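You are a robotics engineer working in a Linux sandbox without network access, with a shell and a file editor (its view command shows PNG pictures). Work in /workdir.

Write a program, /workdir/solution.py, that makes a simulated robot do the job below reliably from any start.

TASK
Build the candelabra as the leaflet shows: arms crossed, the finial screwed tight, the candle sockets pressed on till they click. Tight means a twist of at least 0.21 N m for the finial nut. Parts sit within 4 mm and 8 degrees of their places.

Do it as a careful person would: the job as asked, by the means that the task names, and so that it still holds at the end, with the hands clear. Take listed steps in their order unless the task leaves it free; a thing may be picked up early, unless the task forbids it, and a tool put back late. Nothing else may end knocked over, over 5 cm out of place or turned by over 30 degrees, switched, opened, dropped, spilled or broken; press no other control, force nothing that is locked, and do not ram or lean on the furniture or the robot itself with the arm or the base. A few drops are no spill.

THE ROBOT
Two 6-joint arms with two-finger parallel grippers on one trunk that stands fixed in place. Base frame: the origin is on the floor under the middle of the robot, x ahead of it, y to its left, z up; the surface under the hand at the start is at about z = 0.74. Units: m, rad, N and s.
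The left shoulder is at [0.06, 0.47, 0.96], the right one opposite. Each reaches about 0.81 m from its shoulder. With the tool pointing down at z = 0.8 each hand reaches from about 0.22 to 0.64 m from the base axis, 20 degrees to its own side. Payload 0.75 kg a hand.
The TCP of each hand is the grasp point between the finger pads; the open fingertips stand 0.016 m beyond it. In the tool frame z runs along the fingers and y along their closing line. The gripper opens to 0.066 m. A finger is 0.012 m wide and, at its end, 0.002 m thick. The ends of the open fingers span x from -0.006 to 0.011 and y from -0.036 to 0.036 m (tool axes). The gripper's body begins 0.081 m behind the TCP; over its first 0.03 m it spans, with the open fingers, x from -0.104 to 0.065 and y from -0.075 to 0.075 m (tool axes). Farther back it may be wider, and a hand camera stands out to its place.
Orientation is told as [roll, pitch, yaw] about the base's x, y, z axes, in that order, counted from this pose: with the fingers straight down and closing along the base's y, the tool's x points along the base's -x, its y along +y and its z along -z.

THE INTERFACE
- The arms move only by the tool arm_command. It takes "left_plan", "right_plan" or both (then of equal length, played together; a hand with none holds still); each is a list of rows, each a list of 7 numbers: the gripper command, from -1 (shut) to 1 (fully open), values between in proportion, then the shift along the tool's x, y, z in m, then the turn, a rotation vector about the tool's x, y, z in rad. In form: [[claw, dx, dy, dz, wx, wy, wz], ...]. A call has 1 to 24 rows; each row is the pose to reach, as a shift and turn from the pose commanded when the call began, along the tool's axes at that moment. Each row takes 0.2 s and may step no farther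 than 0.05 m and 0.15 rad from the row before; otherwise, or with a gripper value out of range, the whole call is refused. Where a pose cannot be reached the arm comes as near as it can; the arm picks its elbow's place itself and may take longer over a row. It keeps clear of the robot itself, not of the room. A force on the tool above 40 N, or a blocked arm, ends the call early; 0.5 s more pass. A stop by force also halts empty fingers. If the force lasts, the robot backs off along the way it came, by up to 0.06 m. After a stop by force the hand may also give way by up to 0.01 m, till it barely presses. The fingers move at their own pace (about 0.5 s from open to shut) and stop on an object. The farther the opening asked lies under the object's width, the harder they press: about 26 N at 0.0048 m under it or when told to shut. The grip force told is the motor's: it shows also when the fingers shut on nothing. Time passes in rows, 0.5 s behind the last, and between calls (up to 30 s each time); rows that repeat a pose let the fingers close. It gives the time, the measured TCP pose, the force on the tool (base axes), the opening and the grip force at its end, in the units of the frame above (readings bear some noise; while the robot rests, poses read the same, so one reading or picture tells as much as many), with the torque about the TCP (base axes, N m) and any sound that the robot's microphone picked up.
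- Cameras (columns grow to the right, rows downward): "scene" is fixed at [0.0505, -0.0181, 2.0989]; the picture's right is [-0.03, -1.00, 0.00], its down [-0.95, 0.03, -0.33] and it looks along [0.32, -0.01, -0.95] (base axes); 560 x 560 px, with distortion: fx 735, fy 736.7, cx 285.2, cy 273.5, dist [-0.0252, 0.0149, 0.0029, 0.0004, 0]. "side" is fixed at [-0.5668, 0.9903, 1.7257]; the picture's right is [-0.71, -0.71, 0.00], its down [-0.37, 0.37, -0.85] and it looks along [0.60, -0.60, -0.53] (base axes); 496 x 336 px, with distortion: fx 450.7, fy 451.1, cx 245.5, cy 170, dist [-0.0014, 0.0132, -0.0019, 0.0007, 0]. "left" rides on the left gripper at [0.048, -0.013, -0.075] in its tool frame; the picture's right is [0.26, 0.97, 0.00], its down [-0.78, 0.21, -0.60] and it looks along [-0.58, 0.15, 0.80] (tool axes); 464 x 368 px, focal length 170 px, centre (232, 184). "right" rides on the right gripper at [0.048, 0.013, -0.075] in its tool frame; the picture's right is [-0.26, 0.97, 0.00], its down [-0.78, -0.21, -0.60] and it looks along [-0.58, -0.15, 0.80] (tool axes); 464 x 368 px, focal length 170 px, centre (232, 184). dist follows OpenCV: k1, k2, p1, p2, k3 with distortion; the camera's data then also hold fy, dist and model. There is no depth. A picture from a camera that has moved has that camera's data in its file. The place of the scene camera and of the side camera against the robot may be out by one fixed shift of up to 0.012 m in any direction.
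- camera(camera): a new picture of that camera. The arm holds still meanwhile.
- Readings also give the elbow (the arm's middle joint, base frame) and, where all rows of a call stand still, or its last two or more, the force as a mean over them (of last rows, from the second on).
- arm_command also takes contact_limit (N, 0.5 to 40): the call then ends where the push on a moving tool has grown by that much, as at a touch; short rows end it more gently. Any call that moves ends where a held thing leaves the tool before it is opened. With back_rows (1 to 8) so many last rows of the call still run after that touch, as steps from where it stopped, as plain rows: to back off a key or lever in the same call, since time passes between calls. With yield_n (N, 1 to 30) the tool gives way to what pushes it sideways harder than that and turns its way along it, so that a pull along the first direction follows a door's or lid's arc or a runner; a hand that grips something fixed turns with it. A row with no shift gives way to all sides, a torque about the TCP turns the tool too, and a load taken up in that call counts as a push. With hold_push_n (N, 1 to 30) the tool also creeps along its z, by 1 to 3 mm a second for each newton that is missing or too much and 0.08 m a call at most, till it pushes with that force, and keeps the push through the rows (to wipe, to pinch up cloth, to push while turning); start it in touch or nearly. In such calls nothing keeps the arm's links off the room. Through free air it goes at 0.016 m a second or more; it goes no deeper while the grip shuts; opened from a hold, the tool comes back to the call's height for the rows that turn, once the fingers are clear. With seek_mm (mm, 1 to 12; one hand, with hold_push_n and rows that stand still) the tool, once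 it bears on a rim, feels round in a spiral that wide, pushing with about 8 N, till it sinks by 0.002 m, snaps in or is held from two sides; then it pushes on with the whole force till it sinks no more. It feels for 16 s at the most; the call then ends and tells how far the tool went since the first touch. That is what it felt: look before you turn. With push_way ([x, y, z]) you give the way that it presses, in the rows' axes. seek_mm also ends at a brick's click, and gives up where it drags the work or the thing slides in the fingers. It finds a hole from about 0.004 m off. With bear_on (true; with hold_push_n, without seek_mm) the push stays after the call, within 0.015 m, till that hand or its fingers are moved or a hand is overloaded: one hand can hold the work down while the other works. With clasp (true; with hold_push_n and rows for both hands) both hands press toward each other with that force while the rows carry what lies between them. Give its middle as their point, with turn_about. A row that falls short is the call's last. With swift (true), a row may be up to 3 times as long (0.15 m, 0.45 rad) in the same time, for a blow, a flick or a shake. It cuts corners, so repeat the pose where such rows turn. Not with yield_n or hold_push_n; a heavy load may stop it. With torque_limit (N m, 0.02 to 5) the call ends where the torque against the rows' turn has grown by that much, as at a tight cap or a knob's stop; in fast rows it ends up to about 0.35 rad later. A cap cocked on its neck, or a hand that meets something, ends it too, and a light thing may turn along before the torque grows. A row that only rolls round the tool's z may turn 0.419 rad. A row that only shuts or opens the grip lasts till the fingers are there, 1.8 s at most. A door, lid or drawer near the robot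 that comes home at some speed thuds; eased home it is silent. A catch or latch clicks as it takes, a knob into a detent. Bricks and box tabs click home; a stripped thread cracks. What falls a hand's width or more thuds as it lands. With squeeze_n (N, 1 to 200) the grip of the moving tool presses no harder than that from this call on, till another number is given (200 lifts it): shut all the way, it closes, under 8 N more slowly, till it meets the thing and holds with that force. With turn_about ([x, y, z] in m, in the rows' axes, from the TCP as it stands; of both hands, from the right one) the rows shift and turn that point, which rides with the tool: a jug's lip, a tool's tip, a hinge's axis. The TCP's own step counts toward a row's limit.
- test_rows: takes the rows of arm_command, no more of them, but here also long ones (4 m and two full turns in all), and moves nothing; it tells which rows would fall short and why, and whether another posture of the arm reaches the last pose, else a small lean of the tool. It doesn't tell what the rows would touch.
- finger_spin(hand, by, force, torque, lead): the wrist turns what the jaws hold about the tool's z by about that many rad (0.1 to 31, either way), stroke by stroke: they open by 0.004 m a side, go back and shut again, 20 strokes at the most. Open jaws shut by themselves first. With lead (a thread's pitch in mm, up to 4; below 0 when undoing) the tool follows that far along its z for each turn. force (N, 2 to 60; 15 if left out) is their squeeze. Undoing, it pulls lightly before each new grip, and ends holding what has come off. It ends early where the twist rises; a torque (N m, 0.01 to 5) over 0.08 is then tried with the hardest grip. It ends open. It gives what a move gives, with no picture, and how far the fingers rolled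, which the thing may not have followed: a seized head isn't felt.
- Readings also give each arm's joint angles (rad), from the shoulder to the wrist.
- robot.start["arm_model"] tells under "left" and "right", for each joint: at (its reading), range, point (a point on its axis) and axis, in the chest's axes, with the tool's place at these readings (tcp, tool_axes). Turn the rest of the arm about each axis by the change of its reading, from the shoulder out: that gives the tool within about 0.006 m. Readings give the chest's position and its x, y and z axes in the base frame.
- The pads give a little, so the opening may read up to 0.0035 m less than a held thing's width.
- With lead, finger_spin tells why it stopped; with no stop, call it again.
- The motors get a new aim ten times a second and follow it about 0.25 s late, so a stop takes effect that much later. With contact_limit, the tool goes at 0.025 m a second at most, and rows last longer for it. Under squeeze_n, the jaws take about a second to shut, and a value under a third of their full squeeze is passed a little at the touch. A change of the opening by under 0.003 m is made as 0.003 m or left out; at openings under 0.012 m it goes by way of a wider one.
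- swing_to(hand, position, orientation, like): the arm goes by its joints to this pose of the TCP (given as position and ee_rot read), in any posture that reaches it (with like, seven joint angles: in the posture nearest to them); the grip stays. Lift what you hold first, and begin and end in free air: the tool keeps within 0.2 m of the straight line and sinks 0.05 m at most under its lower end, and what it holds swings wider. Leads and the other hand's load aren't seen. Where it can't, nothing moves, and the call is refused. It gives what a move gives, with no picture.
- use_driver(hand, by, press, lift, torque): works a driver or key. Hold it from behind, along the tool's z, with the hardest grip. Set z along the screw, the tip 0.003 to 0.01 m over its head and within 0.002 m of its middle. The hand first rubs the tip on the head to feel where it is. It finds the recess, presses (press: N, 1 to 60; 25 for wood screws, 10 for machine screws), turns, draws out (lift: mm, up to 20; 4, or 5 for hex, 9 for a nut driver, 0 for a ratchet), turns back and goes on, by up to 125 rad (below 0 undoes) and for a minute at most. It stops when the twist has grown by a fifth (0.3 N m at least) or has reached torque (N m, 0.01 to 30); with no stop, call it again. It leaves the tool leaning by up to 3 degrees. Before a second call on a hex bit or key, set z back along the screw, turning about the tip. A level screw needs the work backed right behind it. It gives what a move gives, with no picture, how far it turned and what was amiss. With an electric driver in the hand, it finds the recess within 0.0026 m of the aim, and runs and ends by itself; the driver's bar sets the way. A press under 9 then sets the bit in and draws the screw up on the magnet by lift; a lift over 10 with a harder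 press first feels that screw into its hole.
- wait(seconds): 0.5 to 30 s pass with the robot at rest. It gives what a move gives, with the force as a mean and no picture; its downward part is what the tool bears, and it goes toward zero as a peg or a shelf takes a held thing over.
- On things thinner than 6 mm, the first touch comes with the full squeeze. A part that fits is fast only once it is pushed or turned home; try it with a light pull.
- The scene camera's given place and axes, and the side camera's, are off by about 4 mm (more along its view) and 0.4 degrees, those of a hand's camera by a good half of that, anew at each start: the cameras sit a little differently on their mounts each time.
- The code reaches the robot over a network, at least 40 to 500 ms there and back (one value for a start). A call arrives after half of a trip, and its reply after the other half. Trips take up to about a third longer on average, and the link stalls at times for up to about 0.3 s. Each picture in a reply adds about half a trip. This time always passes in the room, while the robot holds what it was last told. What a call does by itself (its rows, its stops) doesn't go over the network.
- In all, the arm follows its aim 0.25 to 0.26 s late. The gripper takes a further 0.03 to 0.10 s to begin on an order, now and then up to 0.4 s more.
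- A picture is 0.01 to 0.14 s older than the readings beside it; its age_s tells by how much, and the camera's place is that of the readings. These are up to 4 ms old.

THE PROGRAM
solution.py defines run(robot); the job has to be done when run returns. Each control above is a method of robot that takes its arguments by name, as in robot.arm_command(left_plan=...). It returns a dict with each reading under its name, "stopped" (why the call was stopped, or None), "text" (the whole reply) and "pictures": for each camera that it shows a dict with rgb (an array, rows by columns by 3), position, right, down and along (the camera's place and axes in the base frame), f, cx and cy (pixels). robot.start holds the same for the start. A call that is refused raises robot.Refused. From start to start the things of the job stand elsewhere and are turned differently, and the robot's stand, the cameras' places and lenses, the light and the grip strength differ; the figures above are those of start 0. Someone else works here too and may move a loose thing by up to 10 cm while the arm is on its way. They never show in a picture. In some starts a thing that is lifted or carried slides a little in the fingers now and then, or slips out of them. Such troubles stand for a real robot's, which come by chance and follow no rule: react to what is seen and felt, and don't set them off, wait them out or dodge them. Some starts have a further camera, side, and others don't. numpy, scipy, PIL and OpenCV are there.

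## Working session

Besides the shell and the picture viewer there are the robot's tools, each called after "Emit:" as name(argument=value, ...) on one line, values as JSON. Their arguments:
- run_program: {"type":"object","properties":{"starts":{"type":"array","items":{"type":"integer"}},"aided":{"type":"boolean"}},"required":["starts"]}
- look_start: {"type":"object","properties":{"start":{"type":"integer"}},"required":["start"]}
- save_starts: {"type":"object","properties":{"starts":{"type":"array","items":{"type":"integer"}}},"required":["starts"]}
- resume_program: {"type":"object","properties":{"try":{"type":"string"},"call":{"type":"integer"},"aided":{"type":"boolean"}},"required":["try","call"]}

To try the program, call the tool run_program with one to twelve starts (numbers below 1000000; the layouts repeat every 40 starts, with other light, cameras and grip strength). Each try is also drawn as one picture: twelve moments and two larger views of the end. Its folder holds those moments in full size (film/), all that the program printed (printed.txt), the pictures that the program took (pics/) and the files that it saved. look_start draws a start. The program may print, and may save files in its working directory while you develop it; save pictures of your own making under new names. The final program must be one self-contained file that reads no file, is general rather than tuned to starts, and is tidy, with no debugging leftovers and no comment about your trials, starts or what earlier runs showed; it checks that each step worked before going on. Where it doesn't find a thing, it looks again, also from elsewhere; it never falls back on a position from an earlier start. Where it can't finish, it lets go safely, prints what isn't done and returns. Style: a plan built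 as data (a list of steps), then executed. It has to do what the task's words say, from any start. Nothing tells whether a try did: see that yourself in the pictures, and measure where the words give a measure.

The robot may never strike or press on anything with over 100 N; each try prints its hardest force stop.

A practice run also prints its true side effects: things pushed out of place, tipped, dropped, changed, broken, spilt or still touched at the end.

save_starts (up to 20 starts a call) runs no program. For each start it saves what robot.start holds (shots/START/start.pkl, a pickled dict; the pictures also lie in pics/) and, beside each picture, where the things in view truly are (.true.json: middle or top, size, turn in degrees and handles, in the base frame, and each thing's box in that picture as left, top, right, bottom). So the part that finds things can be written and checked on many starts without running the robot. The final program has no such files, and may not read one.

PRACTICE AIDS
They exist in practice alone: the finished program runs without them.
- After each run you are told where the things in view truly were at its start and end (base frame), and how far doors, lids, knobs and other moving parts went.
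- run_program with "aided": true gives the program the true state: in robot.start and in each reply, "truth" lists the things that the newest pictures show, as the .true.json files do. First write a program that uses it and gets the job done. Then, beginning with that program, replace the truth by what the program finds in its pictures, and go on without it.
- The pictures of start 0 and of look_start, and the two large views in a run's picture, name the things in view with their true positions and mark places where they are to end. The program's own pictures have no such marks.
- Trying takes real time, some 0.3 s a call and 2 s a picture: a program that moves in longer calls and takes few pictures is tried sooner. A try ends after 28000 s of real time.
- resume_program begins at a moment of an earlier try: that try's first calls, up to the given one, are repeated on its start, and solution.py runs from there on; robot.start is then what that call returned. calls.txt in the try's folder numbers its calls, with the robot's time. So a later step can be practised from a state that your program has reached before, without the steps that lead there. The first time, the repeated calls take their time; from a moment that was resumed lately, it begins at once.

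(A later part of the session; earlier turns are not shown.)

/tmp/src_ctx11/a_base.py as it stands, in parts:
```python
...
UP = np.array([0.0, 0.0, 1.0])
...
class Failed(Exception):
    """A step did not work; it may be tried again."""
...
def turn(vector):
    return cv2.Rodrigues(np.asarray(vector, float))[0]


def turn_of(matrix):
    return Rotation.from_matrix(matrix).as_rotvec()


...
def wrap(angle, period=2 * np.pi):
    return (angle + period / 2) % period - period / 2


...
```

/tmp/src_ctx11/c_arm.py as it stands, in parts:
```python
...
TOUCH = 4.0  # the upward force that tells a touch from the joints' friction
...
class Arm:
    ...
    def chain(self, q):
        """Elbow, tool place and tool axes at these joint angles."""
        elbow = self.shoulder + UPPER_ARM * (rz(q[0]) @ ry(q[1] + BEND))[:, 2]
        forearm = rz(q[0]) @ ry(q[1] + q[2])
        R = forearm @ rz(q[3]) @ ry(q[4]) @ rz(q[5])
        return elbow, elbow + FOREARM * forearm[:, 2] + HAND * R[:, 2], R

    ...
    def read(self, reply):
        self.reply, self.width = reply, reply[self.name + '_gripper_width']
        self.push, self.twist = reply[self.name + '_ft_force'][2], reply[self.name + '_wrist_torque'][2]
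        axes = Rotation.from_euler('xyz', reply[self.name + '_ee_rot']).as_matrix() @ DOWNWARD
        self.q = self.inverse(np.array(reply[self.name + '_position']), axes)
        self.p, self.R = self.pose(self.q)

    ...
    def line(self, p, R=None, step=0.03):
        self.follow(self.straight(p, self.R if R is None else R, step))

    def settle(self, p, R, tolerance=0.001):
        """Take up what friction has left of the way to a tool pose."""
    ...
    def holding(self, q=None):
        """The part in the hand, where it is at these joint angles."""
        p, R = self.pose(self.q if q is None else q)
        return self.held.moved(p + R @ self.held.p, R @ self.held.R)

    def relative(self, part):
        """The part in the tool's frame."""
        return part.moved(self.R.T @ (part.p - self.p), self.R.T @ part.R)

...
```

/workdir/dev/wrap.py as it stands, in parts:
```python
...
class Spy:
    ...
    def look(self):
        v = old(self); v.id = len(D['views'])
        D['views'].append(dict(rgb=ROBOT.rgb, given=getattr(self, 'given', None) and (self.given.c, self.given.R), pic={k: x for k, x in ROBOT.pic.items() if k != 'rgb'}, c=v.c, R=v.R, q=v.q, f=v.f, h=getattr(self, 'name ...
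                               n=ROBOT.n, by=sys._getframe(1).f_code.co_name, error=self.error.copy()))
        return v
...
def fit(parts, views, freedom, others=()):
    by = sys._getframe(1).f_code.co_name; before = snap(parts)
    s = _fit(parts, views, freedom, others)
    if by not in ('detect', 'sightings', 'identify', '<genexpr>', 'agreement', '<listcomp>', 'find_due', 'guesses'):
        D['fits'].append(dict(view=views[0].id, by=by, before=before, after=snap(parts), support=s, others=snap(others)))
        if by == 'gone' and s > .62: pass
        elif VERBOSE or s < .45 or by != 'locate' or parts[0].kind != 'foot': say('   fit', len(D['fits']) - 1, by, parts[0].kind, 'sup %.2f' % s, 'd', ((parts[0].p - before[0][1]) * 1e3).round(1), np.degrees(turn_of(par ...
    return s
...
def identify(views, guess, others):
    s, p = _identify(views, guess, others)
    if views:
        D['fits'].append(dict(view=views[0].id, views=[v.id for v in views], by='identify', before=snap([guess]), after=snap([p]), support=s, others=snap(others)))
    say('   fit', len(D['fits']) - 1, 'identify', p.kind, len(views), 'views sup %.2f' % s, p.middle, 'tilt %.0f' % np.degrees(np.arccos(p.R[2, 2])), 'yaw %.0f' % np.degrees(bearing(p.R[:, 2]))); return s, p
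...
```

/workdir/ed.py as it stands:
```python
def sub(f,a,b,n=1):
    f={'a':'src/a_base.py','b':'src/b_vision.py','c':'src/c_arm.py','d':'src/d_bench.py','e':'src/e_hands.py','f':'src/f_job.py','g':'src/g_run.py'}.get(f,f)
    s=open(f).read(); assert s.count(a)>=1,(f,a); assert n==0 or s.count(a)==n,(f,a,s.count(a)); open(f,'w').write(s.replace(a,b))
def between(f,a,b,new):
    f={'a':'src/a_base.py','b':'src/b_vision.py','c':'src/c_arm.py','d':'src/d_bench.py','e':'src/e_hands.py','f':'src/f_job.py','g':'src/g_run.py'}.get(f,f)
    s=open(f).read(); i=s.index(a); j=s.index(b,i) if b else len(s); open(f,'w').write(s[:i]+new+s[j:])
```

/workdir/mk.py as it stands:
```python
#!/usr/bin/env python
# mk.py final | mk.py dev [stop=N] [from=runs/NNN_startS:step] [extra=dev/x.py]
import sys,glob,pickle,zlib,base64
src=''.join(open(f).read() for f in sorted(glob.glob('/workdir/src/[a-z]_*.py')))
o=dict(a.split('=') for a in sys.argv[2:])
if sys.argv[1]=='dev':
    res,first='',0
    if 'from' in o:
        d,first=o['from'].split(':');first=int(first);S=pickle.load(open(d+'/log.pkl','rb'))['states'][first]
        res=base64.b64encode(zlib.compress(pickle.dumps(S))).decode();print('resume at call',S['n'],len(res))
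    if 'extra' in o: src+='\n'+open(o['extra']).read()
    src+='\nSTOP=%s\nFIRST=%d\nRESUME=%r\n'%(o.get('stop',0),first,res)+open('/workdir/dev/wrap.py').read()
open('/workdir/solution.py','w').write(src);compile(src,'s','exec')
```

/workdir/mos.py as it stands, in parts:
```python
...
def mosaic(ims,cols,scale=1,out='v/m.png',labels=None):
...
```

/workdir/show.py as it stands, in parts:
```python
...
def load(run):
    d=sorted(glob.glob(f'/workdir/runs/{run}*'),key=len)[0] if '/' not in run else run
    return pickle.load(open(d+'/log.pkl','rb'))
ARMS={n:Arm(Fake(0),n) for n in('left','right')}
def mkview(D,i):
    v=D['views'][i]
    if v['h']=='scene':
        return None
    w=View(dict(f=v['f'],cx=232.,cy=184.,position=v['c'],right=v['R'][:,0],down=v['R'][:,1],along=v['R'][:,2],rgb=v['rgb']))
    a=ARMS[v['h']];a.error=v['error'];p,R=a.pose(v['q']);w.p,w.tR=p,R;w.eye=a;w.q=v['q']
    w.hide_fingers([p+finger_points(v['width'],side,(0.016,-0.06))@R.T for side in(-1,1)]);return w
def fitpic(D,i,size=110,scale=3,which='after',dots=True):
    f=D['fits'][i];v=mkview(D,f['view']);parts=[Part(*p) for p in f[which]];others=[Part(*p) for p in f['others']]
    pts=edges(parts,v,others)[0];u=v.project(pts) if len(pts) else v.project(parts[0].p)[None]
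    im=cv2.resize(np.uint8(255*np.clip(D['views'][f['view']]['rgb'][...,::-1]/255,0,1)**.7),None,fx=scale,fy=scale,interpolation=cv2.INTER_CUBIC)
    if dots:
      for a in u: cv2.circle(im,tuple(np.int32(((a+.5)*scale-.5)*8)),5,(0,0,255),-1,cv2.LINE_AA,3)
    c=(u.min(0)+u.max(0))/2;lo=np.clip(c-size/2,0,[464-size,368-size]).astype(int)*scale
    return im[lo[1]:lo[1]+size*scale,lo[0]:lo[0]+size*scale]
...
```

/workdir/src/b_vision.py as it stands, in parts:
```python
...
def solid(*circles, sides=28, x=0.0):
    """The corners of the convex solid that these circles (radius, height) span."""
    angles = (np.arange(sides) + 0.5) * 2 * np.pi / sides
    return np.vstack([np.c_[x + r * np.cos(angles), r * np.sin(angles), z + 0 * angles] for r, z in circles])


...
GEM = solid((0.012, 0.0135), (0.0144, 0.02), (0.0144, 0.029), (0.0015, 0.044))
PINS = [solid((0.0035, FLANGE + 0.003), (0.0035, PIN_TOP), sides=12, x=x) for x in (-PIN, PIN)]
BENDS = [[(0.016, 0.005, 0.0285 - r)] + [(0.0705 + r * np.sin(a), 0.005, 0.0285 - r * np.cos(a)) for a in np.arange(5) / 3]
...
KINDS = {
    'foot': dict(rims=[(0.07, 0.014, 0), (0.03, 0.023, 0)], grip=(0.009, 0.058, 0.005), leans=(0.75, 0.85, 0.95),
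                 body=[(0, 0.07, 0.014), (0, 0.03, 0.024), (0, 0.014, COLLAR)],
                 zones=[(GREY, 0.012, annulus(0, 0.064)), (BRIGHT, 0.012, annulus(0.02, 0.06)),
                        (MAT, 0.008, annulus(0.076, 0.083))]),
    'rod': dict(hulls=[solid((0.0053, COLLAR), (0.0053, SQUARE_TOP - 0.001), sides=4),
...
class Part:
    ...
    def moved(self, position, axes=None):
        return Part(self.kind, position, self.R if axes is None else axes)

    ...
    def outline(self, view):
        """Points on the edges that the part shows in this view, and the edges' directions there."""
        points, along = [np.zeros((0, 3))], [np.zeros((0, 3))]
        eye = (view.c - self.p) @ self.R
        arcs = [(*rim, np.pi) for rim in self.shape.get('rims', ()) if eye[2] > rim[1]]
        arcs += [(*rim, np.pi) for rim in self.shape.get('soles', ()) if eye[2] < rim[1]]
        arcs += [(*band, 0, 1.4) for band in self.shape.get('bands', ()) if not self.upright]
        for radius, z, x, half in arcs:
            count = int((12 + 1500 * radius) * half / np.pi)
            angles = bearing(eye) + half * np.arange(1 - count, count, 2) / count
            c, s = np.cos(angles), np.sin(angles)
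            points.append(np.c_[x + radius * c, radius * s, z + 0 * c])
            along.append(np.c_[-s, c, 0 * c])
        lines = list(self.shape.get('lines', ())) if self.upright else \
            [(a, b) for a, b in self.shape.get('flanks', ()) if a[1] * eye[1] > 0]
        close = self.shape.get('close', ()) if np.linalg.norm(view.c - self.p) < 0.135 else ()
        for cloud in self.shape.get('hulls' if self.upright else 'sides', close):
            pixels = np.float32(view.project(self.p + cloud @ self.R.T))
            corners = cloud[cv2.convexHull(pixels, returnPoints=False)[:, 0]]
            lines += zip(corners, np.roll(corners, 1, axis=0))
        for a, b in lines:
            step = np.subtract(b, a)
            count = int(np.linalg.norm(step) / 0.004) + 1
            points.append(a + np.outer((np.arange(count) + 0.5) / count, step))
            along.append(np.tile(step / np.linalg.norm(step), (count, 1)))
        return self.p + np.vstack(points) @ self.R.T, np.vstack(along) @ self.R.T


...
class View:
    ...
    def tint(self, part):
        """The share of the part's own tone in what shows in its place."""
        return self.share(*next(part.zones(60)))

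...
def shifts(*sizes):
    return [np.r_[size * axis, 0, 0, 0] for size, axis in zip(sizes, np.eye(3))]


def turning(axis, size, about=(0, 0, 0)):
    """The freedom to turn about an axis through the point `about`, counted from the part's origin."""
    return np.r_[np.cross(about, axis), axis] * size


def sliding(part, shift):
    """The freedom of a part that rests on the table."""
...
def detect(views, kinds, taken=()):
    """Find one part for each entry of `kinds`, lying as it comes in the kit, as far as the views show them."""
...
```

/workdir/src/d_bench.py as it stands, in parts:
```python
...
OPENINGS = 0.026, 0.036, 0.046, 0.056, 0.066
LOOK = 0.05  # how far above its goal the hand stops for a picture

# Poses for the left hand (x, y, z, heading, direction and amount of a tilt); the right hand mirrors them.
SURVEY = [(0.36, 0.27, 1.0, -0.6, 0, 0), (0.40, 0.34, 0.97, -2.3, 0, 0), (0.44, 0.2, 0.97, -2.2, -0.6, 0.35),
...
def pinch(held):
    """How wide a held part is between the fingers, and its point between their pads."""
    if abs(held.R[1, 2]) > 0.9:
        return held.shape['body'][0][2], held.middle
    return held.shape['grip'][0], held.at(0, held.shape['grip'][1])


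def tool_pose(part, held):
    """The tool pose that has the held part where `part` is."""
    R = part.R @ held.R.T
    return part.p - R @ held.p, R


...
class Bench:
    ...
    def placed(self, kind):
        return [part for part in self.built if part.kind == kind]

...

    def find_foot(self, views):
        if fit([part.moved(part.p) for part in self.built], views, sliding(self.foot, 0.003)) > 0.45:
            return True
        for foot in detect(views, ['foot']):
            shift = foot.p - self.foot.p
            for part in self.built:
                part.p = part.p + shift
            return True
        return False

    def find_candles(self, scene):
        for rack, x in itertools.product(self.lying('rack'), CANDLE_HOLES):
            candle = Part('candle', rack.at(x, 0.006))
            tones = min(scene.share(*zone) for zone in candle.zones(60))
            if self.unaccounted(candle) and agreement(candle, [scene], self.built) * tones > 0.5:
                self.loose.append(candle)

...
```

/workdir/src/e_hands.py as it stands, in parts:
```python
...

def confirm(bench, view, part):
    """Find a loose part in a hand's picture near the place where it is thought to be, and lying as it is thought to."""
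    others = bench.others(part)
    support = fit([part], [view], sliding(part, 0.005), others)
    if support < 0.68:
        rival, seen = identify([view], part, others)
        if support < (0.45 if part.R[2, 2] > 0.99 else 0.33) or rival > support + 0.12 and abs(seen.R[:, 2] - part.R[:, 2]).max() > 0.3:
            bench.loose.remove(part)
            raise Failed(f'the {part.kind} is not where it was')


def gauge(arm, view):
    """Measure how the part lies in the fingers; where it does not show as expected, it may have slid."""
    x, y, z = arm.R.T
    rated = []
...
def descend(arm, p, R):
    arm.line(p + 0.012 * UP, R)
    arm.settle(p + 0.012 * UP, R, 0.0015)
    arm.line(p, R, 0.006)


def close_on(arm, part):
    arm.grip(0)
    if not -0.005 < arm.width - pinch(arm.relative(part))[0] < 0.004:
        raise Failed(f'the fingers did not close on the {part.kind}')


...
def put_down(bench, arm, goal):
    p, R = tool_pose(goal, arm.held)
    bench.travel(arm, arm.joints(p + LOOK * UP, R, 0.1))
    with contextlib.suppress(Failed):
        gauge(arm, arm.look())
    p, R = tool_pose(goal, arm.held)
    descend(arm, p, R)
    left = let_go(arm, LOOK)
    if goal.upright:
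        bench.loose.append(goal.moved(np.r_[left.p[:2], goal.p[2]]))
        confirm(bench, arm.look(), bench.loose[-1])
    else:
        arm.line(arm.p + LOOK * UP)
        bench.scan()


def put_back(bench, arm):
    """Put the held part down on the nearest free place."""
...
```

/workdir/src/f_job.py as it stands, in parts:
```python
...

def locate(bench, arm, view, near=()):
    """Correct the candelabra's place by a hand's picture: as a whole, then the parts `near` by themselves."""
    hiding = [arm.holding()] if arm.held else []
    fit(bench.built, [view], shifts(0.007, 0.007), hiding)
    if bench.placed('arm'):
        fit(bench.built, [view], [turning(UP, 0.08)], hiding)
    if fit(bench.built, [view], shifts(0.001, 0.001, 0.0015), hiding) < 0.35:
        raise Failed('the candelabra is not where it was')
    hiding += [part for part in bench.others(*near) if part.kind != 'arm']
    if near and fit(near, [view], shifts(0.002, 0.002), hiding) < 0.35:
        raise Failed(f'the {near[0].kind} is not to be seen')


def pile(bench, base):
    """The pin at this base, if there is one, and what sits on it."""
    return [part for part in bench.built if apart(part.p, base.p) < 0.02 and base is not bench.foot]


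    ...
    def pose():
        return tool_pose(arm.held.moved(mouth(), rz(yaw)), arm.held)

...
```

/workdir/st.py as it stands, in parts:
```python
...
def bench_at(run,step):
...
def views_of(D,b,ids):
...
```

View /workdir/v/m.png

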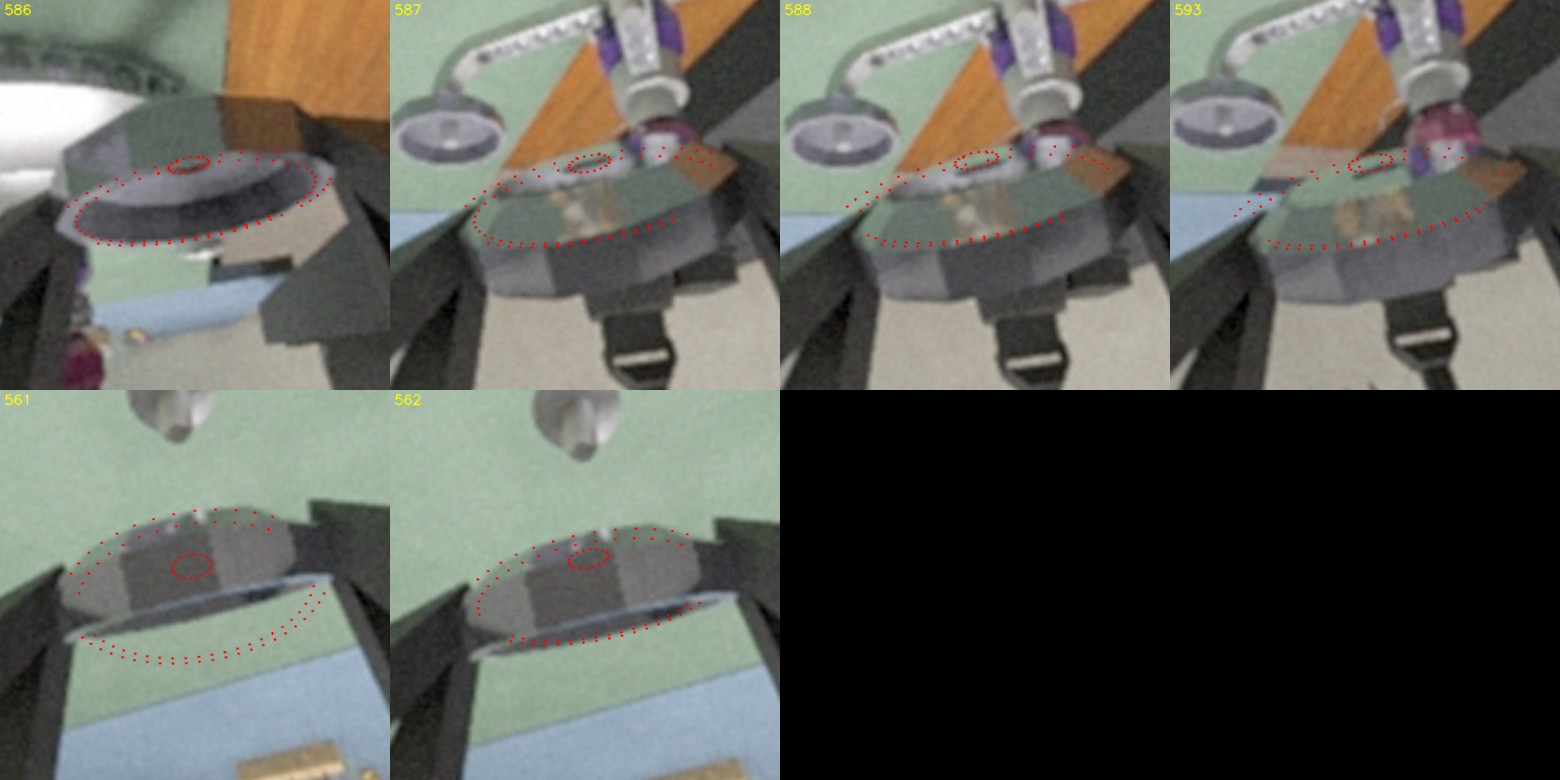

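```bash
cd /workdir && cp -r src /tmp/src_ctx12 && cat ed.py && python3 - <<'E'
from ed import *
between('e','def gauge(arm, view):','def descend(arm, p, R):','''def gauge(arm, view):
    """Measure how the part lies in the fingers; where it does not show as expected, it may have slid or swung."""
    (x, y, z), held, rated = arm.R.T, arm.holding(), []
    pads = arm.R @ (pinch(arm.held)[1] - arm.held.p)
    for scale, swing in ((1, 0), (3, 0), *itertools.product([3], (0.3, -0.3, 0.6, -0.6, 0.9, -0.9, 1.3, -1.3))):
        arm_of_pads = turn(swing * y) @ pads
        part = held.moved(held.p + pads - arm_of_pads, turn(swing * y) @ held.R)
        freedom = [np.r_[0.003 * scale * x, 0, 0, 0], np.r_[0.0007 * y, 0, 0, 0], np.r_[0.0015 * scale * z, 0, 0, 0],
                   turning(y, 0.03 * scale ** 1.5, arm_of_pads)] + [turning(UP, 0.02)] * (part.kind == 'arm')
        rated.append((fit([part], [view], freedom) - 0.04 * (scale - 1) - 0.08 * bool(swing), part))
        support, best = max(rated, key=lambda entry: entry[0])
        if support > (0.6 if scale > 1 else 0.7):
            break
    if support < 0.35:
        raise Failed(f'the {held.kind} does not lie in the fingers as it should')
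    arm.held = arm.relative(best)


''')
E
sed -n '/^def gauge/,/^def close_on/p' src/e_hands.py
cat > t49.py <<'E'
# re-run gauge on logged views whose support was low; draw the results
exec(open('/workdir/st.py').read())
class A(Arm):
    def __init__(s): pass
out=[];ims=[]
if 'close' in sys.argv: KINDS['ring']['close']=KINDS['ring']['sides']
for d in sorted(glob.glob('/workdir/runs/0[56]*/log.pkl')):
    r=d.split('/')[-2]
    if r<'052': continue
    D=pickle.load(open(d,'rb')); F=D['fits']; first={}; best={}
    for k,f in enumerate(F):
        if f['by']=='gauge': first.setdefault(f['view'],k); best[f['view']]=max(best.get(f['view'],0),f['support']-.08*(first[f['view']]!=k))
    last=-9
    for vi,k in first.items():
        if best[vi]>.6 or vi-last<2: last=vi if best[vi]<=.6 else last; continue
        last=vi
        v=mkview(D,vi); a=ARMS[D['views'][vi]['h']]; a.q=D['views'][vi]['q']; a.p,a.R=a.pose(a.q); p0=Part(*F[k]['before'][0]); a.held=a.relative(p0)
        try: gauge(a,v); p=a.holding(); s=fit([p.moved(p.p)],[v],shifts(.0003,.0003))
        except Failed: p=p0; s=0
        ang=np.degrees(np.linalg.norm(turn_of(p.R@p0.R.T)))
        F[k]['after']=[(p.kind,p.p,p.R)]
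        if ang>10 or s==0: ims.append((fitpic(D,k,130,2),'%s %d %.2f>%.2f %d'%(r[:3]+':'+r[9:],k,best[vi],s,ang)))
        out.append(ang)
print(len(out),len(ims)); mosaic([i for i,_ in ims[:36]],6,labels=[l for _,l in ims[:36]])
E
./mk.py dev >/dev/null; time python3 t49.py close
```

```text
def sub(f,a,b,n=1):
    f={'a':'src/a_base.py','b':'src/b_vision.py','c':'src/c_arm.py','d':'src/d_bench.py','e':'src/e_hands.py','f':'src/f_job.py','g':'src/g_run.py'}.get(f,f)
    s=open(f).read(); assert s.count(a)>=1,(f,a); assert n==0 or s.count(a)==n,(f,a,s.count(a)); open(f,'w').write(s.replace(a,b))
def between(f,a,b,new):
    f={'a':'src/a_base.py','b':'src/b_vision.py','c':'src/c_arm.py','d':'src/d_bench.py','e':'src/e_hands.py','f':'src/f_job.py','g':'src/g_run.py'}.get(f,f)
    s=open(f).read(); i=s.index(a); j=s.index(b,i) if b else len(s); open(f,'w').write(s[:i]+new+s[j:])
def gauge(arm, view):
    """Measure how the part lies in the fingers; where it does not show as expected, it may have slid or swung."""
    (x, y, z), held, rated = arm.R.T, arm.holding(), []
    pads = arm.R @ (pinch(arm.held)[1] - arm.held.p)
    for scale, swing in ((1, 0), (3, 0), *itertools.product([3], (0.3, -0.3, 0.6, -0.6, 0.9, -0.9, 1.3, -1.3))):
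        arm_of_pads = turn(swing * y) @ pads
        part = held.moved(held.p + pads - arm_of_pads, turn(swing * y) @ held.R)
        freedom = [np.r_[0.003 * scale * x, 0, 0, 0], np.r_[0.0007 * y, 0, 0, 0], np.r_[0.0015 * scale * z, 0, 0, 0],
                   turning(y, 0.03 * scale ** 1.5, arm_of_pads)] + [turning(UP, 0.02)] * (part.kind == 'arm')
        rated.append((fit([part], [view], freedom) - 0.04 * (scale - 1) - 0.08 * bool(swing), part))
        support, best = max(rated, key=lambda entry: entry[0])
        if support > (0.6 if scale > 1 else 0.7):
            break
    if support < 0.35:
        raise Failed(f'the {held.kind} does not lie in the fingers as it should')
    arm.held = arm.relative(best)


def descend(arm, p, R):
    arm.line(p + 0.012 * UP, R)
    arm.settle(p + 0.012 * UP, R, 0.0015)
    arm.line(p, R, 0.006)


def close_on(arm, part):
38 19
real	0m20.703s
user	0m21.726s
sys	0m3.305s
```

View /workdir/v/m.png

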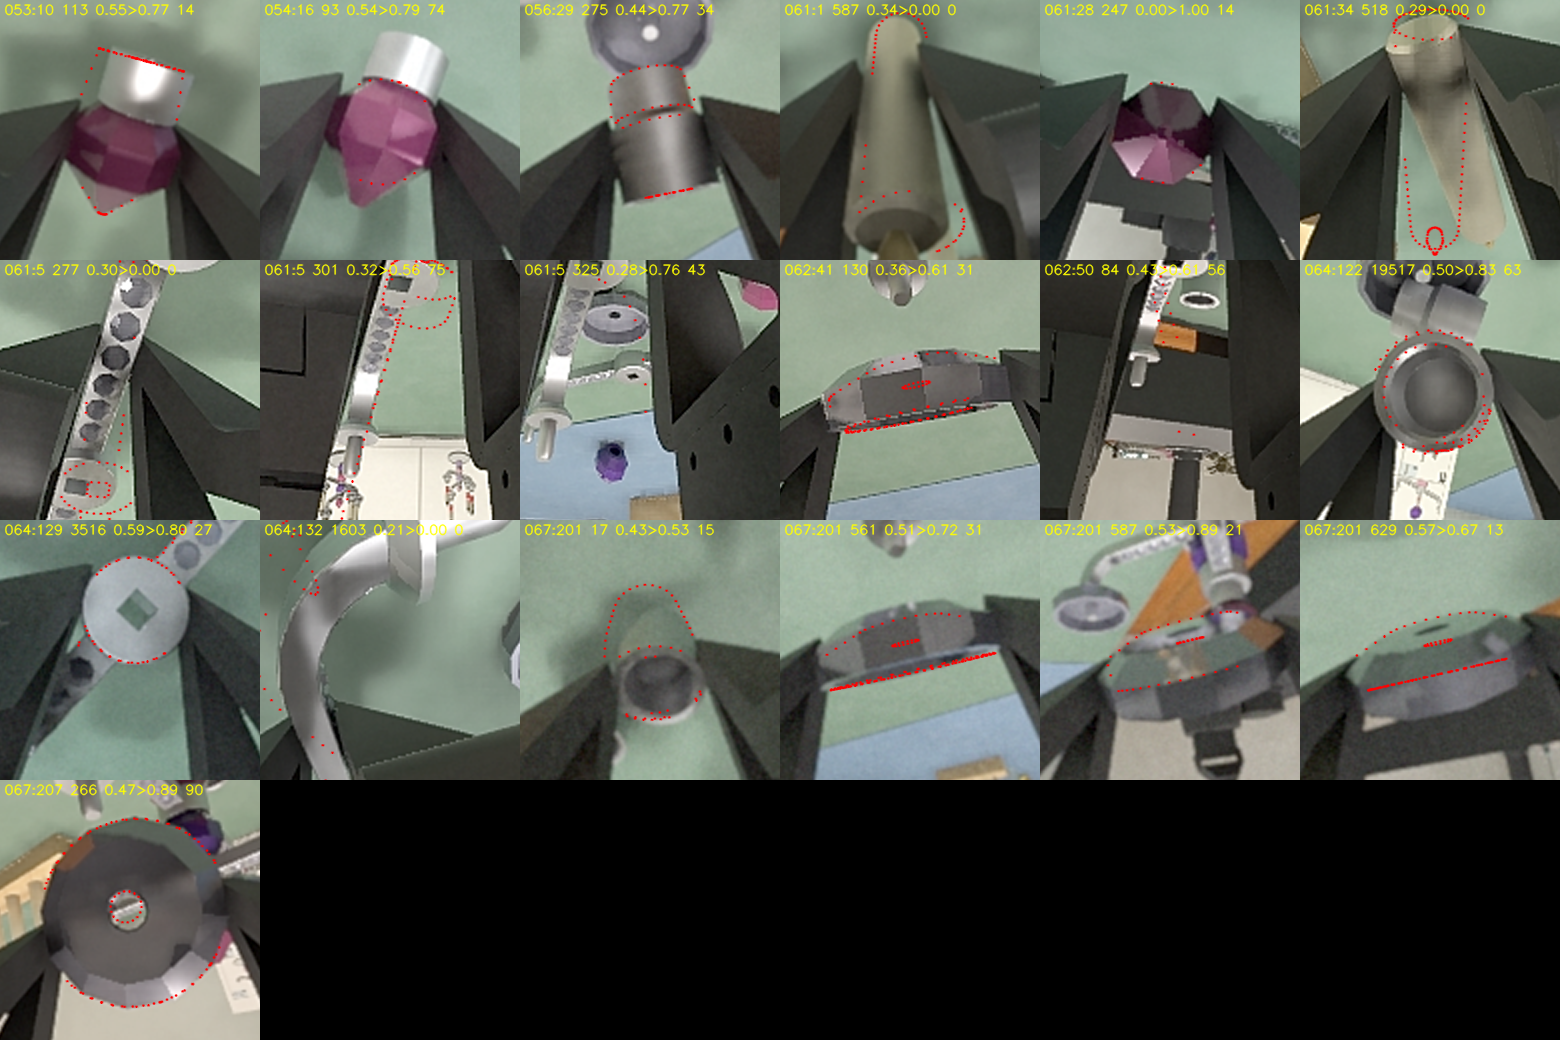

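```bash
cd /workdir && python3 - <<'E'
from ed import *
between('e','def gauge(arm, view):','def descend(arm, p, R):','''def gauge(arm, view):
    """Measure how the part lies in the fingers. Where it does not show as expected, it may have slid, and one that is
    tapped on the pins may have swung."""
    (x, y, z), held, rated = arm.R.T, arm.holding(), []
    pads = arm.R @ (pinch(arm.held)[1] - arm.held.p)
    swings = (0.3, -0.3, 0.6, -0.6, 0.9, -0.9, 1.3, -1.3) if held.kind in ('ring', 'socket') else ()
    for scale, swing in ((1, 0), (3, 0), *itertools.product([3], swings)):
        twist = turn(swing * y)
        part = held.moved(held.p + pads - twist @ pads, twist @ held.R)
        freedom = [np.r_[0.003 * scale * x, 0, 0, 0], np.r_[0.0007 * y, 0, 0, 0], np.r_[0.0015 * scale * z, 0, 0, 0],
                   turning(y, 0.03 * scale ** 1.5, twist @ pads)] + [turning(UP, 0.02)] * (part.kind == 'arm')
        rated.append((fit([part], [view], freedom) - 0.04 * (scale - 1) - 0.08 * bool(swing), part))
        if rated[0][0] > 0.7:
            break
    support, part = max(rated, key=lambda entry: entry[0])
    if support < 0.35:
        raise Failed(f'the {part.kind} does not lie in the fingers as it should')
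    arm.held = arm.relative(part)


''')
sub('a','''        arcs = [(*rim, np.pi) for rim in self.shape.get('rims', ()) if eye[2] > rim[1]]
        arcs += [(*rim, np.pi) for rim in self.shape.get('soles', ()) if eye[2] < rim[1]]
''','''        arcs = [(*rim, np.pi) for rim in self.shape.get('rims', ()) if eye[2] > rim[1] + 0.008]
        arcs += [(*rim, np.pi) for rim in self.shape.get('soles', ()) if eye[2] < rim[1] - 0.008]
''') if 'arcs = [' in open('src/a_base.py').read() else sub('b','''        arcs = [(*rim, np.pi) for rim in self.shape.get('rims', ()) if eye[2] > rim[1]]
        arcs += [(*rim, np.pi) for rim in self.shape.get('soles', ()) if eye[2] < rim[1]]
''','''        arcs = [(*rim, np.pi) for rim in self.shape.get('rims', ()) if eye[2] > rim[1] + 0.008]
        arcs += [(*rim, np.pi) for rim in self.shape.get('soles', ()) if eye[2] < rim[1] - 0.008]
''')
E
sed -i 's/if best\[vi\]>.6 or vi-last<2: last=vi if best\[vi\]<=.6 else last; continue/if best[vi]>.7 or vi-last<2 or F[k]["before"][0][0] not in ("ring","socket"): last=vi if best[vi]<=.7 else last; continue/' t49.py
./mk.py dev >/dev/null; time python3 t49.py close
cat > t50.py <<'E'
exec(open('/workdir/st.py').read())
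rows=[]
for d in sorted(glob.glob('/workdir/runs/06[234]*/log.pkl')):
    D=pickle.load(open(d,'rb')); F=D['fits']; first={}
    for k,f in enumerate(F):
        if f['by']=='gauge' and f['before'][0][0]=='ring' and f['support']>.7 and D['views'][f['view']]['by']=='offer': first.setdefault(f['view'],k)
    for vi,k in list(first.items())[:4]:
        v=mkview(D,vi); a=ARMS[D['views'][vi]['h']]; a.q=D['views'][vi]['q']; a.p,a.R=a.pose(a.q); p0=Part(*F[k]['before'][0]); r=[]
        for c in ((),KINDS['ring']['sides']):
            KINDS['ring']['close']=c; a.held=a.relative(p0); gauge(a,v); p=a.holding(); r.append(np.r_[p.p*1e3,np.degrees(turn_of(p.R@p0.R.T))@a.R[:,1],fit([p.moved(p.p)],[v],shifts(.0003,.0003))])
        dd=r[1]-r[0]; ah=np.cross(a.R[:,1],UP); rows.append([dd[:3]@ah,dd[:3]@a.R[:,1],dd[2],dd[3],r[0][4],r[1][4]])
rows=np.array(rows); print(len(rows),rows.mean(0),rows.std(0),rows.min(0),rows.max(0),sep='\n')
E
python3 t50.py
```

```text
28 9
55
[-0.0746 -0.0023  0.0095  0.1049  0.8958  0.9051]
[0.1993 0.0622 0.2135 0.2816 0.0544 0.0537]
[-0.5312 -0.1196 -0.6421 -0.3883  0.7879  0.7897]
[0.3127 0.1772 0.771  0.7848 0.9941 1.    ]
real	0m16.851s
user	0m17.283s
sys	0m3.268s
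```

View /workdir/v/m.png

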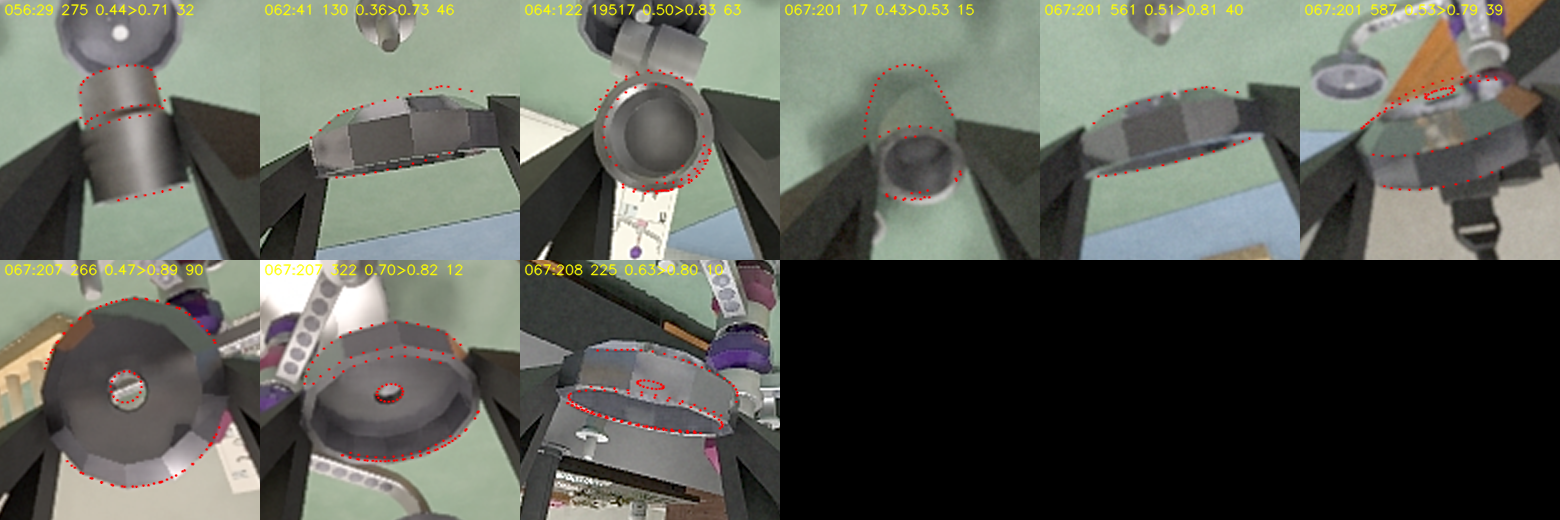

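```bash
cd /workdir && cat > t51.py <<'E'
exec(open('/workdir/st.py').read())
rows=[]
for d in sorted(glob.glob('/workdir/runs/0[56]*/log.pkl')):
    r=d.split('/')[-2]
    if r<'056': continue
    D=pickle.load(open(d,'rb')); C=D['calls']; V={v['n']:v['by'] for v in D['views']}
    for a,b in zip(C,C[1:]):
        if V.get(b['n']-1) in('pick_up','put_down') and b['by']=='follow' and a['h']==b['h']:
            A=ARMS[b['h']]; dz=A.chain(b['q'])[1][2]-A.chain(a['q'])[1][2]
            if -.05<dz<-.02: rows.append((b['F'][2],r,b['n'],V[b['n']-1]))
rows.sort(); print(len(rows),np.percentile([r[0] for r in rows],[0,1,10,50,90,99,99.7]));print(rows[-15:])
E
python3 t51.py
```

```text
1814 [-1.    -0.087  0.5    1.2    1.8    2.4    2.6  ]
[(2.4, '063_start52', 353, 'pick_up'), (2.4, '064_start106', 230, 'pick_up'), (2.4, '067_start208', 903, 'pick_up'), (2.5, '056_start10', 261, 'pick_up'), (2.5, '056_start31', 242, 'pick_up'), (2.5, '061_start28', 824, 'pick_up'), (2.5, '063_start49', 96, 'pick_up'), (2.6, '056_start27', 463, 'pick_up'), (2.6, '058_start12', 66, 'put_down'), (2.6, '062_start41', 410, 'pick_up'), (2.6, '064_start129', 643, 'put_down'), (2.7, '056_start9', 573, 'pick_up'), (2.7, '062_start50', 397, 'put_down'), (2.8, '064_start132', 720, 'pick_up'), (25.6, '067_start207', 770, 'put_down')]
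```

```bash
cd /workdir && python3 - <<'E'
from ed import *
between('e','def descend(arm, p, R):','def close_on(arm, part):','''def descend(arm, p, R):
    """Come down to a tool pose in short steps, or until something bears the hand."""
    for place in np.linspace(arm.p, p + 0.012 * UP, 5)[1:]:
        arm.line(place, R)
        if arm.push > 1.5 * TOUCH:
            return
    arm.settle(place, R, 0.0015)
    arm.line(p, R, 0.006)


''')
sub('e','''    arm.held = arm.relative(part)


def descend''','''    arm.held = arm.relative(part)
    if np.linalg.norm(turn_of(part.R @ held.R.T)) > SWUNG:
        raise Failed(f'the {part.kind} has swung in the fingers')


def descend''')
sub('e','''    with contextlib.suppress(Failed):
        gauge(arm, arm.look())
    p, R = tool_pose(goal, arm.held)
    descend(arm, p, R)
    left =''','''    with contextlib.suppress(Failed):
        gauge(arm, arm.look())
    p, R = tool_pose(goal, arm.held)
    if np.linalg.norm(turn_of(R @ arm.R.T)) > 1.5 * SWUNG:
        return put_back(bench, arm)
    descend(arm, p, R)
    left =''')
sub('d',"LOOK = 0.05  # how far above its goal the hand stops for a picture\n","LOOK = 0.05  # how far above its goal the hand stops for a picture\nSWUNG = 0.3  # a part that has turned farther than this in the fingers has to be taken anew\n")
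s=open('src/a_base.py').read()+open('src/b_vision.py').read()
E
grep -n "0.0255" src/*.py; cat > t52.py <<'E'
exec(open('/workdir/st.py').read())
import collections
S=collections.defaultdict(list)
for d in sorted(glob.glob('/workdir/runs/0[56]*/log.pkl')):
    r=d.split('/')[-2]
    if r<'057': continue
    D=pickle.load(open(d,'rb')); F=D['fits']
    for k,f in enumerate(F):
        if f['by']=='confirm':
            v=mkview(D,f['view']); p=Part(*f['after'][0]); S[p.kind,p.upright].append((v.tint(p),f['support'],r[:3]+':'+r[9:],k))
for k in sorted(S):
    v=sorted(S[k]); g=[x for x in v if x[1]>.68]; print(k,len(v),np.percentile([x[0] for x in g],[0,2,10,50]).round(2) if g else '',[(round(float(a),2),round(float(s),2),b,c) for a,s,b,c in v if s>.33][:6])
E
./mk.py dev > /dev/null; time python3 t52.py | cut -c1-260
```

```text
src/b_vision.py:104:    'ring': dict(rims=[(0.0255, 0.014, 0), (0.0228, 0.014, 0), (0.004, 0.005, 0)], body=[(0, 0.026, 0.014)],
src/b_vision.py:108:                 sides=[solid((0.0255, 0.014), (0.0255, 0.005), (0.014, 0))], soles=[(0.0255, 0.005, 0), (0.004, 0, 0)]),
('arm', False) 16 [0.5  0.5  0.52 0.58] [(0.48, 0.43, '064:131', 1639), (0.5, 0.87, '064:122', 1781), (0.55, 0.67, '063:47', 291), (0.55, 0.79, '061:1', 255), (0.56, 0.67, '064:132', 1786), (0.58, 0.73, '064:132', 1602)]
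('arm', True) 159 [0.49 0.95 0.96 0.98] [(0.06, 0.34, '061:5', 303), (0.14, 0.53, '061:5', 328), (0.43, 0.41, '062:50', 86), (0.48, 0.33, '061:5', 279), (0.49, 0.78, '061:5', 327), (0.85, 0.85, '064:123', 890)]
('candle', False) 10 [0.98 0.98 1.   1.  ] [(0.98, 0.81, '061:20', 523), (1.0, 0.84, '061:20', 549), (1.0, 0.72, '061:34', 517), (1.0, 0.79, '061:20', 539), (1.0, 0.8, '061:34', 527), (1.0, 0.81, '061:34', 489)]
('candle', True) 230 [0.43 1.   1.   1.  ] [(0.43, 1.0, '058:1', 552), (0.63, 0.71, '061:20', 552), (0.88, 0.77, '061:34', 530), (0.91, 0.58, '061:28', 568), (0.98, 0.8, '061:28', 585), (1.0, 0.9, '063:43', 765)]
('finial', False) 78 [0.22 0.28 0.47 1.  ] [(0.22, 0.87, '064:129', 2002), (0.27, 0.87, '057:36', 117), (0.29, 0.91, '061:1', 307), (0.31, 0.81, '058:5', 273), (0.32, 0.91, '061:17', 291), (0.37, 0.91, '058:34', 223)]
('finial', True) 101 [0.89 0.9  0.92 0.97] [(0.89, 0.88, '058:1', 252), (0.89, 1.0, '062:46', 116), (0.9, 0.82, '057:36', 121), (0.9, 1.0, '057:35', 136), (0.9, 0.96, '057:36', 120), (0.91, 1.0, '063:52', 193)]
('pink bead', False) 11 [0.71 0.76 0.96 1.  ] [(0.71, 0.86, '063:43', 251), (0.96, 0.81, '058:1', 139), (0.99, 0.9, '061:1', 140), (1.0, 0.75, '058:34', 119), (1.0, 0.97, '058:1', 117), (1.0, 0.83, '063:44', 251)]
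('pink bead', True) 86 [0.96 0.97 0.98 1.  ] [(0.78, 0.55, '063:43', 255), (0.96, 0.93, '062:46', 7), (0.97, 0.93, '061:17', 142), (0.97, 0.92, '058:5', 100), (0.97, 0.84, '057:34', 28), (0.97, 0.9, '063:43', 190)]
('purple bead', False) 19 [0.92 0.93 0.96 1.  ] [(0.92, 1.0, '064:131', 1447), (0.95, 0.76, '061:1', 240), (0.96, 0.89, '058:12', 169), (0.96, 0.65, '058:5', 187), (0.97, 0.97, '061:5', 69), (0.98, 0.96, '064:131', 1048)]
('purple bead', True) 163 [0.81 0.91 0.97 0.99] [(0.02, 0.42, '061:1', 220), (0.41, 0.62, '064:107', 8884), (0.81, 1.0, '061:1', 243), (0.88, 0.67, '063:49', 216), (0.88, 0.95, '064:131', 1627), (0.89, 0.91, '058:12', 172)]
('ring', False) 4 [1. 1. 1. 1.] [(1.0, 0.5, '063:48', 309), (1.0, 0.51, '063:48', 356), (1.0, 0.6, '067:207', 294), (1.0, 0.81, '064:132', 2123)]
('ring', True) 339 [1. 1. 1. 1.] [(1.0, 0.94, '059:17', 19), (1.0, 0.93, '061:17', 17), (1.0, 0.85, '058:17', 17), (1.0, 0.8, '064:129', 3589), (1.0, 0.45, '067:207', 276), (1.0, 0.53, '067:201', 584)]
('socket', False) 33 [0.25 0.26 0.29 0.56] [(0.24, 0.49, '067:201', 378), (0.25, 0.75, '061:20', 411), (0.28, 0.76, '061:28', 467), (0.3, 0.71, '063:48', 462), (0.33, 0.53, '063:43', 743), (0.49, 0.55, '058:1', 455)]
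('socket', True) 251 [0.98 0.99 1.   1.  ] [(0.58, 0.58, '067:201', 20), (0.81, 0.54, '063:48', 436), (0.98, 0.95, '059:5', 8), (0.99, 0.95, '064:123', 8), (0.99, 0.97, '067:202', 0), (0.99, 0.97, '058:5', 15)]
('spacer', False) 9 [0.77 0.77 0.77 0.78] [(0.02, 0.58, '063:47', 200), (0.49, 0.38, '063:47', 110), (0.77, 0.72, '063:47', 87), (0.79, 0.74, '063:47', 176), (0.83, 0.4, '063:47', 154), (0.93, 0.55, '064:122', 746)]
('spacer', True) 84 [1. 1. 1. 1.] [(0.41, 0.43, '063:48', 20), (0.62, 0.38, '058:17', 122), (1.0, 1.0, '064:123', 375), (1.0, 0.89, '061:20', 80), (1.0, 0.61, '063:47', 205), (1.0, 0.62, '059:17', 4)]
real	1m0.589s
user	0m57.177s
sys	0m3.037s
```

```bash
cd /workdir && python3 - <<'E'
from ed import *
between('e','def confirm(bench, view, part):','def gauge(','''def confirm(bench, view, part):
    """Find a loose part in a hand's picture near the place where it is thought to be, and lying as it is thought to."""
    others = bench.others(part)
    support = fit([part], [view], sliding(part, 0.005), others)
    if support < 0.68:
        rival, seen = identify([view], part, others)
        otherwise = rival > support + 0.12 and abs(seen.R[:, 2] - part.R[:, 2]).max() > 0.3
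        least_support, least_tint = (0.45, 0.75) if part.R[2, 2] > 0.99 else (0.33, 0.15)
        if otherwise or support < least_support or view.tint(part) < least_tint:
            bench.loose.remove(part)
            raise Failed(f'the {part.kind} is not where it was')


''')
sub('b',"sides=[solid((0.0255, 0.014), (0.0255, 0.005), (0.014, 0))], soles=","close=[DISH], sides=[DISH], soles=")
sub('b',"PINS = [solid(","DISH = solid((0.0255, 0.014), (0.0255, 0.005), (0.014, 0))\nPINS = [solid(")
between('d','    def find_foot(self, views):','    def find_candles','''    def freedom(self, shift):
        """The freedom of the candelabra on the table; its turn shows only once it has an arm."""
        return shifts(shift, shift) + [turning(UP, 11 * shift)] * bool(self.placed('arm'))

    def find_foot(self, views):
        """Find the candelabra near where it was, or else wherever the views show its foot."""
        rated, angles = [], (0, 0.2, -0.2, 0.4, -0.4) if self.placed('arm') else (0,)
        for foot, twist in itertools.product((self.foot, *detect(views, ['foot'])), map(rz, angles)):
            twins = [part.moved(foot.p + twist @ (part.p - self.foot.p), twist @ part.R) for part in self.built]
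            rated.append((fit(twins, views, self.freedom(0.006)), twins))
            if rated[-1][0] > 0.6:
                break
        support, twins = max(rated, key=lambda entry: entry[0])
        for part, twin in zip(self.built, twins) if support > 0.4 else ():
            part.p, part.R = twin.p, twin.R
        return support > 0.4

''')
between('f','def locate(bench, arm, view, near=()):','def pile(','''def locate(bench, arm, view, near=()):
    """Correct the candelabra's place by a hand's picture: as a whole, then the parts `near` by themselves."""
    hiding = [arm.holding()] if arm.held else []
    for freedom in (bench.freedom(0.007), bench.freedom(0.002), shifts(0.001, 0.001, 0.0015)):
        support = fit(bench.built, [view], freedom, hiding)
    if support < 0.42:
        raise Failed('the candelabra is not where it was')
    hiding += [part for part in bench.others(*near) if part.kind != 'arm']
    if near and fit(near, [view], shifts(0.002, 0.002), hiding) < 0.42:
        raise Failed(f'the {near[0].kind} is not to be seen')


''')
E
cat > t53.py <<'E'
exec(open('/workdir/st.py').read())
rows=[]
for d in sorted(glob.glob('/workdir/runs/0[56]*/log.pkl')):
    r=d.split('/')[-2]
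    if r<'058': continue
    D=pickle.load(open(d,'rb')); F=[f for f in D['fits'] if f['by']=='find_foot' and D['views'][f['view']]['h']=='scene']
    if not F: continue
    b=bench_at(r,1); F.sort(key=lambda f:f['support'])
    for f in F[:2]:
        b.built=[Part(*p) for p in f['before']]; v=views_of(D,b,[f['view']]); T=D['views'][f['view']]['truth']; ok=b.find_foot(v)
        s=fit([p.moved(p.p) for p in b.built],v,shifts(.0005,.0005))
        t=T and next((t for t in T if 'foot' in t['name']),None); ta=T and sorted([t for t in T if t['name'].endswith(' arm') and t['centre'][2]>.85],key=lambda t:t['centre'][2])
        print(r,D['views'][f['view']]['n'],len(b.built),'old %.2f new %.2f'%(f['support'],s),ok,'moved',((b.foot.p-f['before'][0][1])*1e3).round(1),t and ((b.foot.p-t['centre'])[:2]*1e3).round(1),ta and b.placed('arm') and round(wrap(np.degrees(b.placed('arm')[0].yaw)-ta[0]['yaw'],180),1))
E
./mk.py dev > /dev/null; time python3 t53.py | awk '$5<0.62 || $7<0.62 || NR%6==0' | cut -c1-200
```

```text
058_start17 1098 6 old 0.80 new 0.80 True moved [-0.2 -0.4  0. ] [-4.7 -3.6] 0.2
058_start5 347 5 old 0.51 new 0.50 True moved [-1.   0.5  0. ] [-7.5 -0.3] []
058_start5 262 4 old 0.58 new 0.60 True moved [-1.4  0.1  0. ] [-7.7 -0.1] []
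059_start5 162 2 old 0.37 new 0.73 True moved [25.1  7.7 -1.6] [-8.2  1.6] []
061_start17 1241 13 old 0.28 new 0.63 True moved [-17.2  -5.9   0.3] [-7.3 -6.6] 0.9
061_start17 819 13 old 0.35 new 0.71 True moved [-10.8   4.9   0. ] [-5.4 -4.7] 0.8
061_start34 138 2 old 0.65 new 0.64 True moved [-1.   0.6  0. ] [] []
061_start5 156 2 old 0.27 new 0.64 True moved [15.1  5.2 -0.4] [-7.8  0.7] []
062_start46 295 5 old 0.55 new 0.54 True moved [ 0.6 -0.4 -0.4] [ 2.3 -3.6] []
062_start50 360 7 old 0.76 new 0.75 True moved [ 0.2 -1.1  0. ] [-2.1  0.5] 0.2
063_start42 323 7 old 0.60 new 0.78 True moved [-1.4  1.6  0. ] [4.  5.4] 0.8
063_start44 195 2 old 0.12 new 0.70 True moved [ 51.8 -44.3  -0.4] [-2.5 -4.7] []
063_start44 742 5 old 0.70 new 0.70 True moved [-0.5  0.1  0. ] [-2.4 -4.7] []
063_start49 113 2 old 0.59 new 0.58 True moved [-1.7  2.7  0. ] [4.5 4.7] []
063_start49 368 7 old 0.60 new 0.67 True moved [-1.3  2.   0. ] [4.  4.3] 0.4
063_start51 136 2 old 0.55 new 0.54 True moved [-0.3  0.3 -0.3] [-5.2  1. ] []
063_start51 201 3 old 0.60 new 0.61 True moved [-0.4  0.2  1.3] [-5.7  1.4] []
064_start106 959 19 old 0.44 new 0.73 True moved [-4.1  1.   0. ] [-4.   4.6] 0.8
064_start106 1119 19 old 0.64 new 0.69 True moved [-1.3  5.8  0. ] [-4.1  4.6] 0.7
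064_start107 897 6 old 0.51 new 0.71 True moved [5.3 0.7 0. ] [-3.2 -0.5] 0.2
064_start107 621 6 old 0.54 new 0.72 True moved [5.1 0.7 0. ] [-3.4 -0.6] 0.6
064_start122 2079 19 old 0.52 new 0.77 True moved [ 1.7 -3.4  0. ] [4.3 4. ] -0.2
064_start122 1673 19 old 0.59 new 0.71 True moved [-1.5  0.5  0. ] [4.3 3.8] 0.3
064_start123 1286 14 old 0.43 new 0.76 True moved [0.  0.9 0. ] [-2.5  1.7] -0.2
064_start123 1087 14 old 0.44 new 0.74 True moved [0.1 1.  0. ] [-2.5  1.8] -0.1
064_start131 314 5 old 0.72 new 0.74 True moved [0.2 1.1 0. ] [-5.5  2.7] []
064_start132 1314 17 old 0.32 new 0.70 True moved [ -0.5 -10.4   0. ] [-0.3 -1.1] 0.2
064_start132 1605 18 old 0.33 new 0.68 True moved [ 6.5 -7.9  0. ] [-1.1 -0.8] -1.2
067_start201 2063 15 old 0.42 new 0.74 True moved [5.2 0.8 0. ] [-0.7 -0.4] -0.1
067_start201 1846 15 old 0.48 new 0.74 True moved [-4.5  3.3  0. ] [-0.6 -0.5] -0.1
067_start202 866 20 old 0.77 new 0.77 True moved [-0.7 -0.8  0. ] [4.6 2.4] 0.2
067_start207 792 15 old 0.44 new 0.71 True moved [-2.6  2.2  0. ] [-3.9  0. ] -0.7
067_start207 831 15 old 0.44 new 0.73 True moved [-0.5  3.   0. ] [-4.1 -0.4] -0.8
real	0m44.518s
user	0m49.891s
sys	0m3.556s
```

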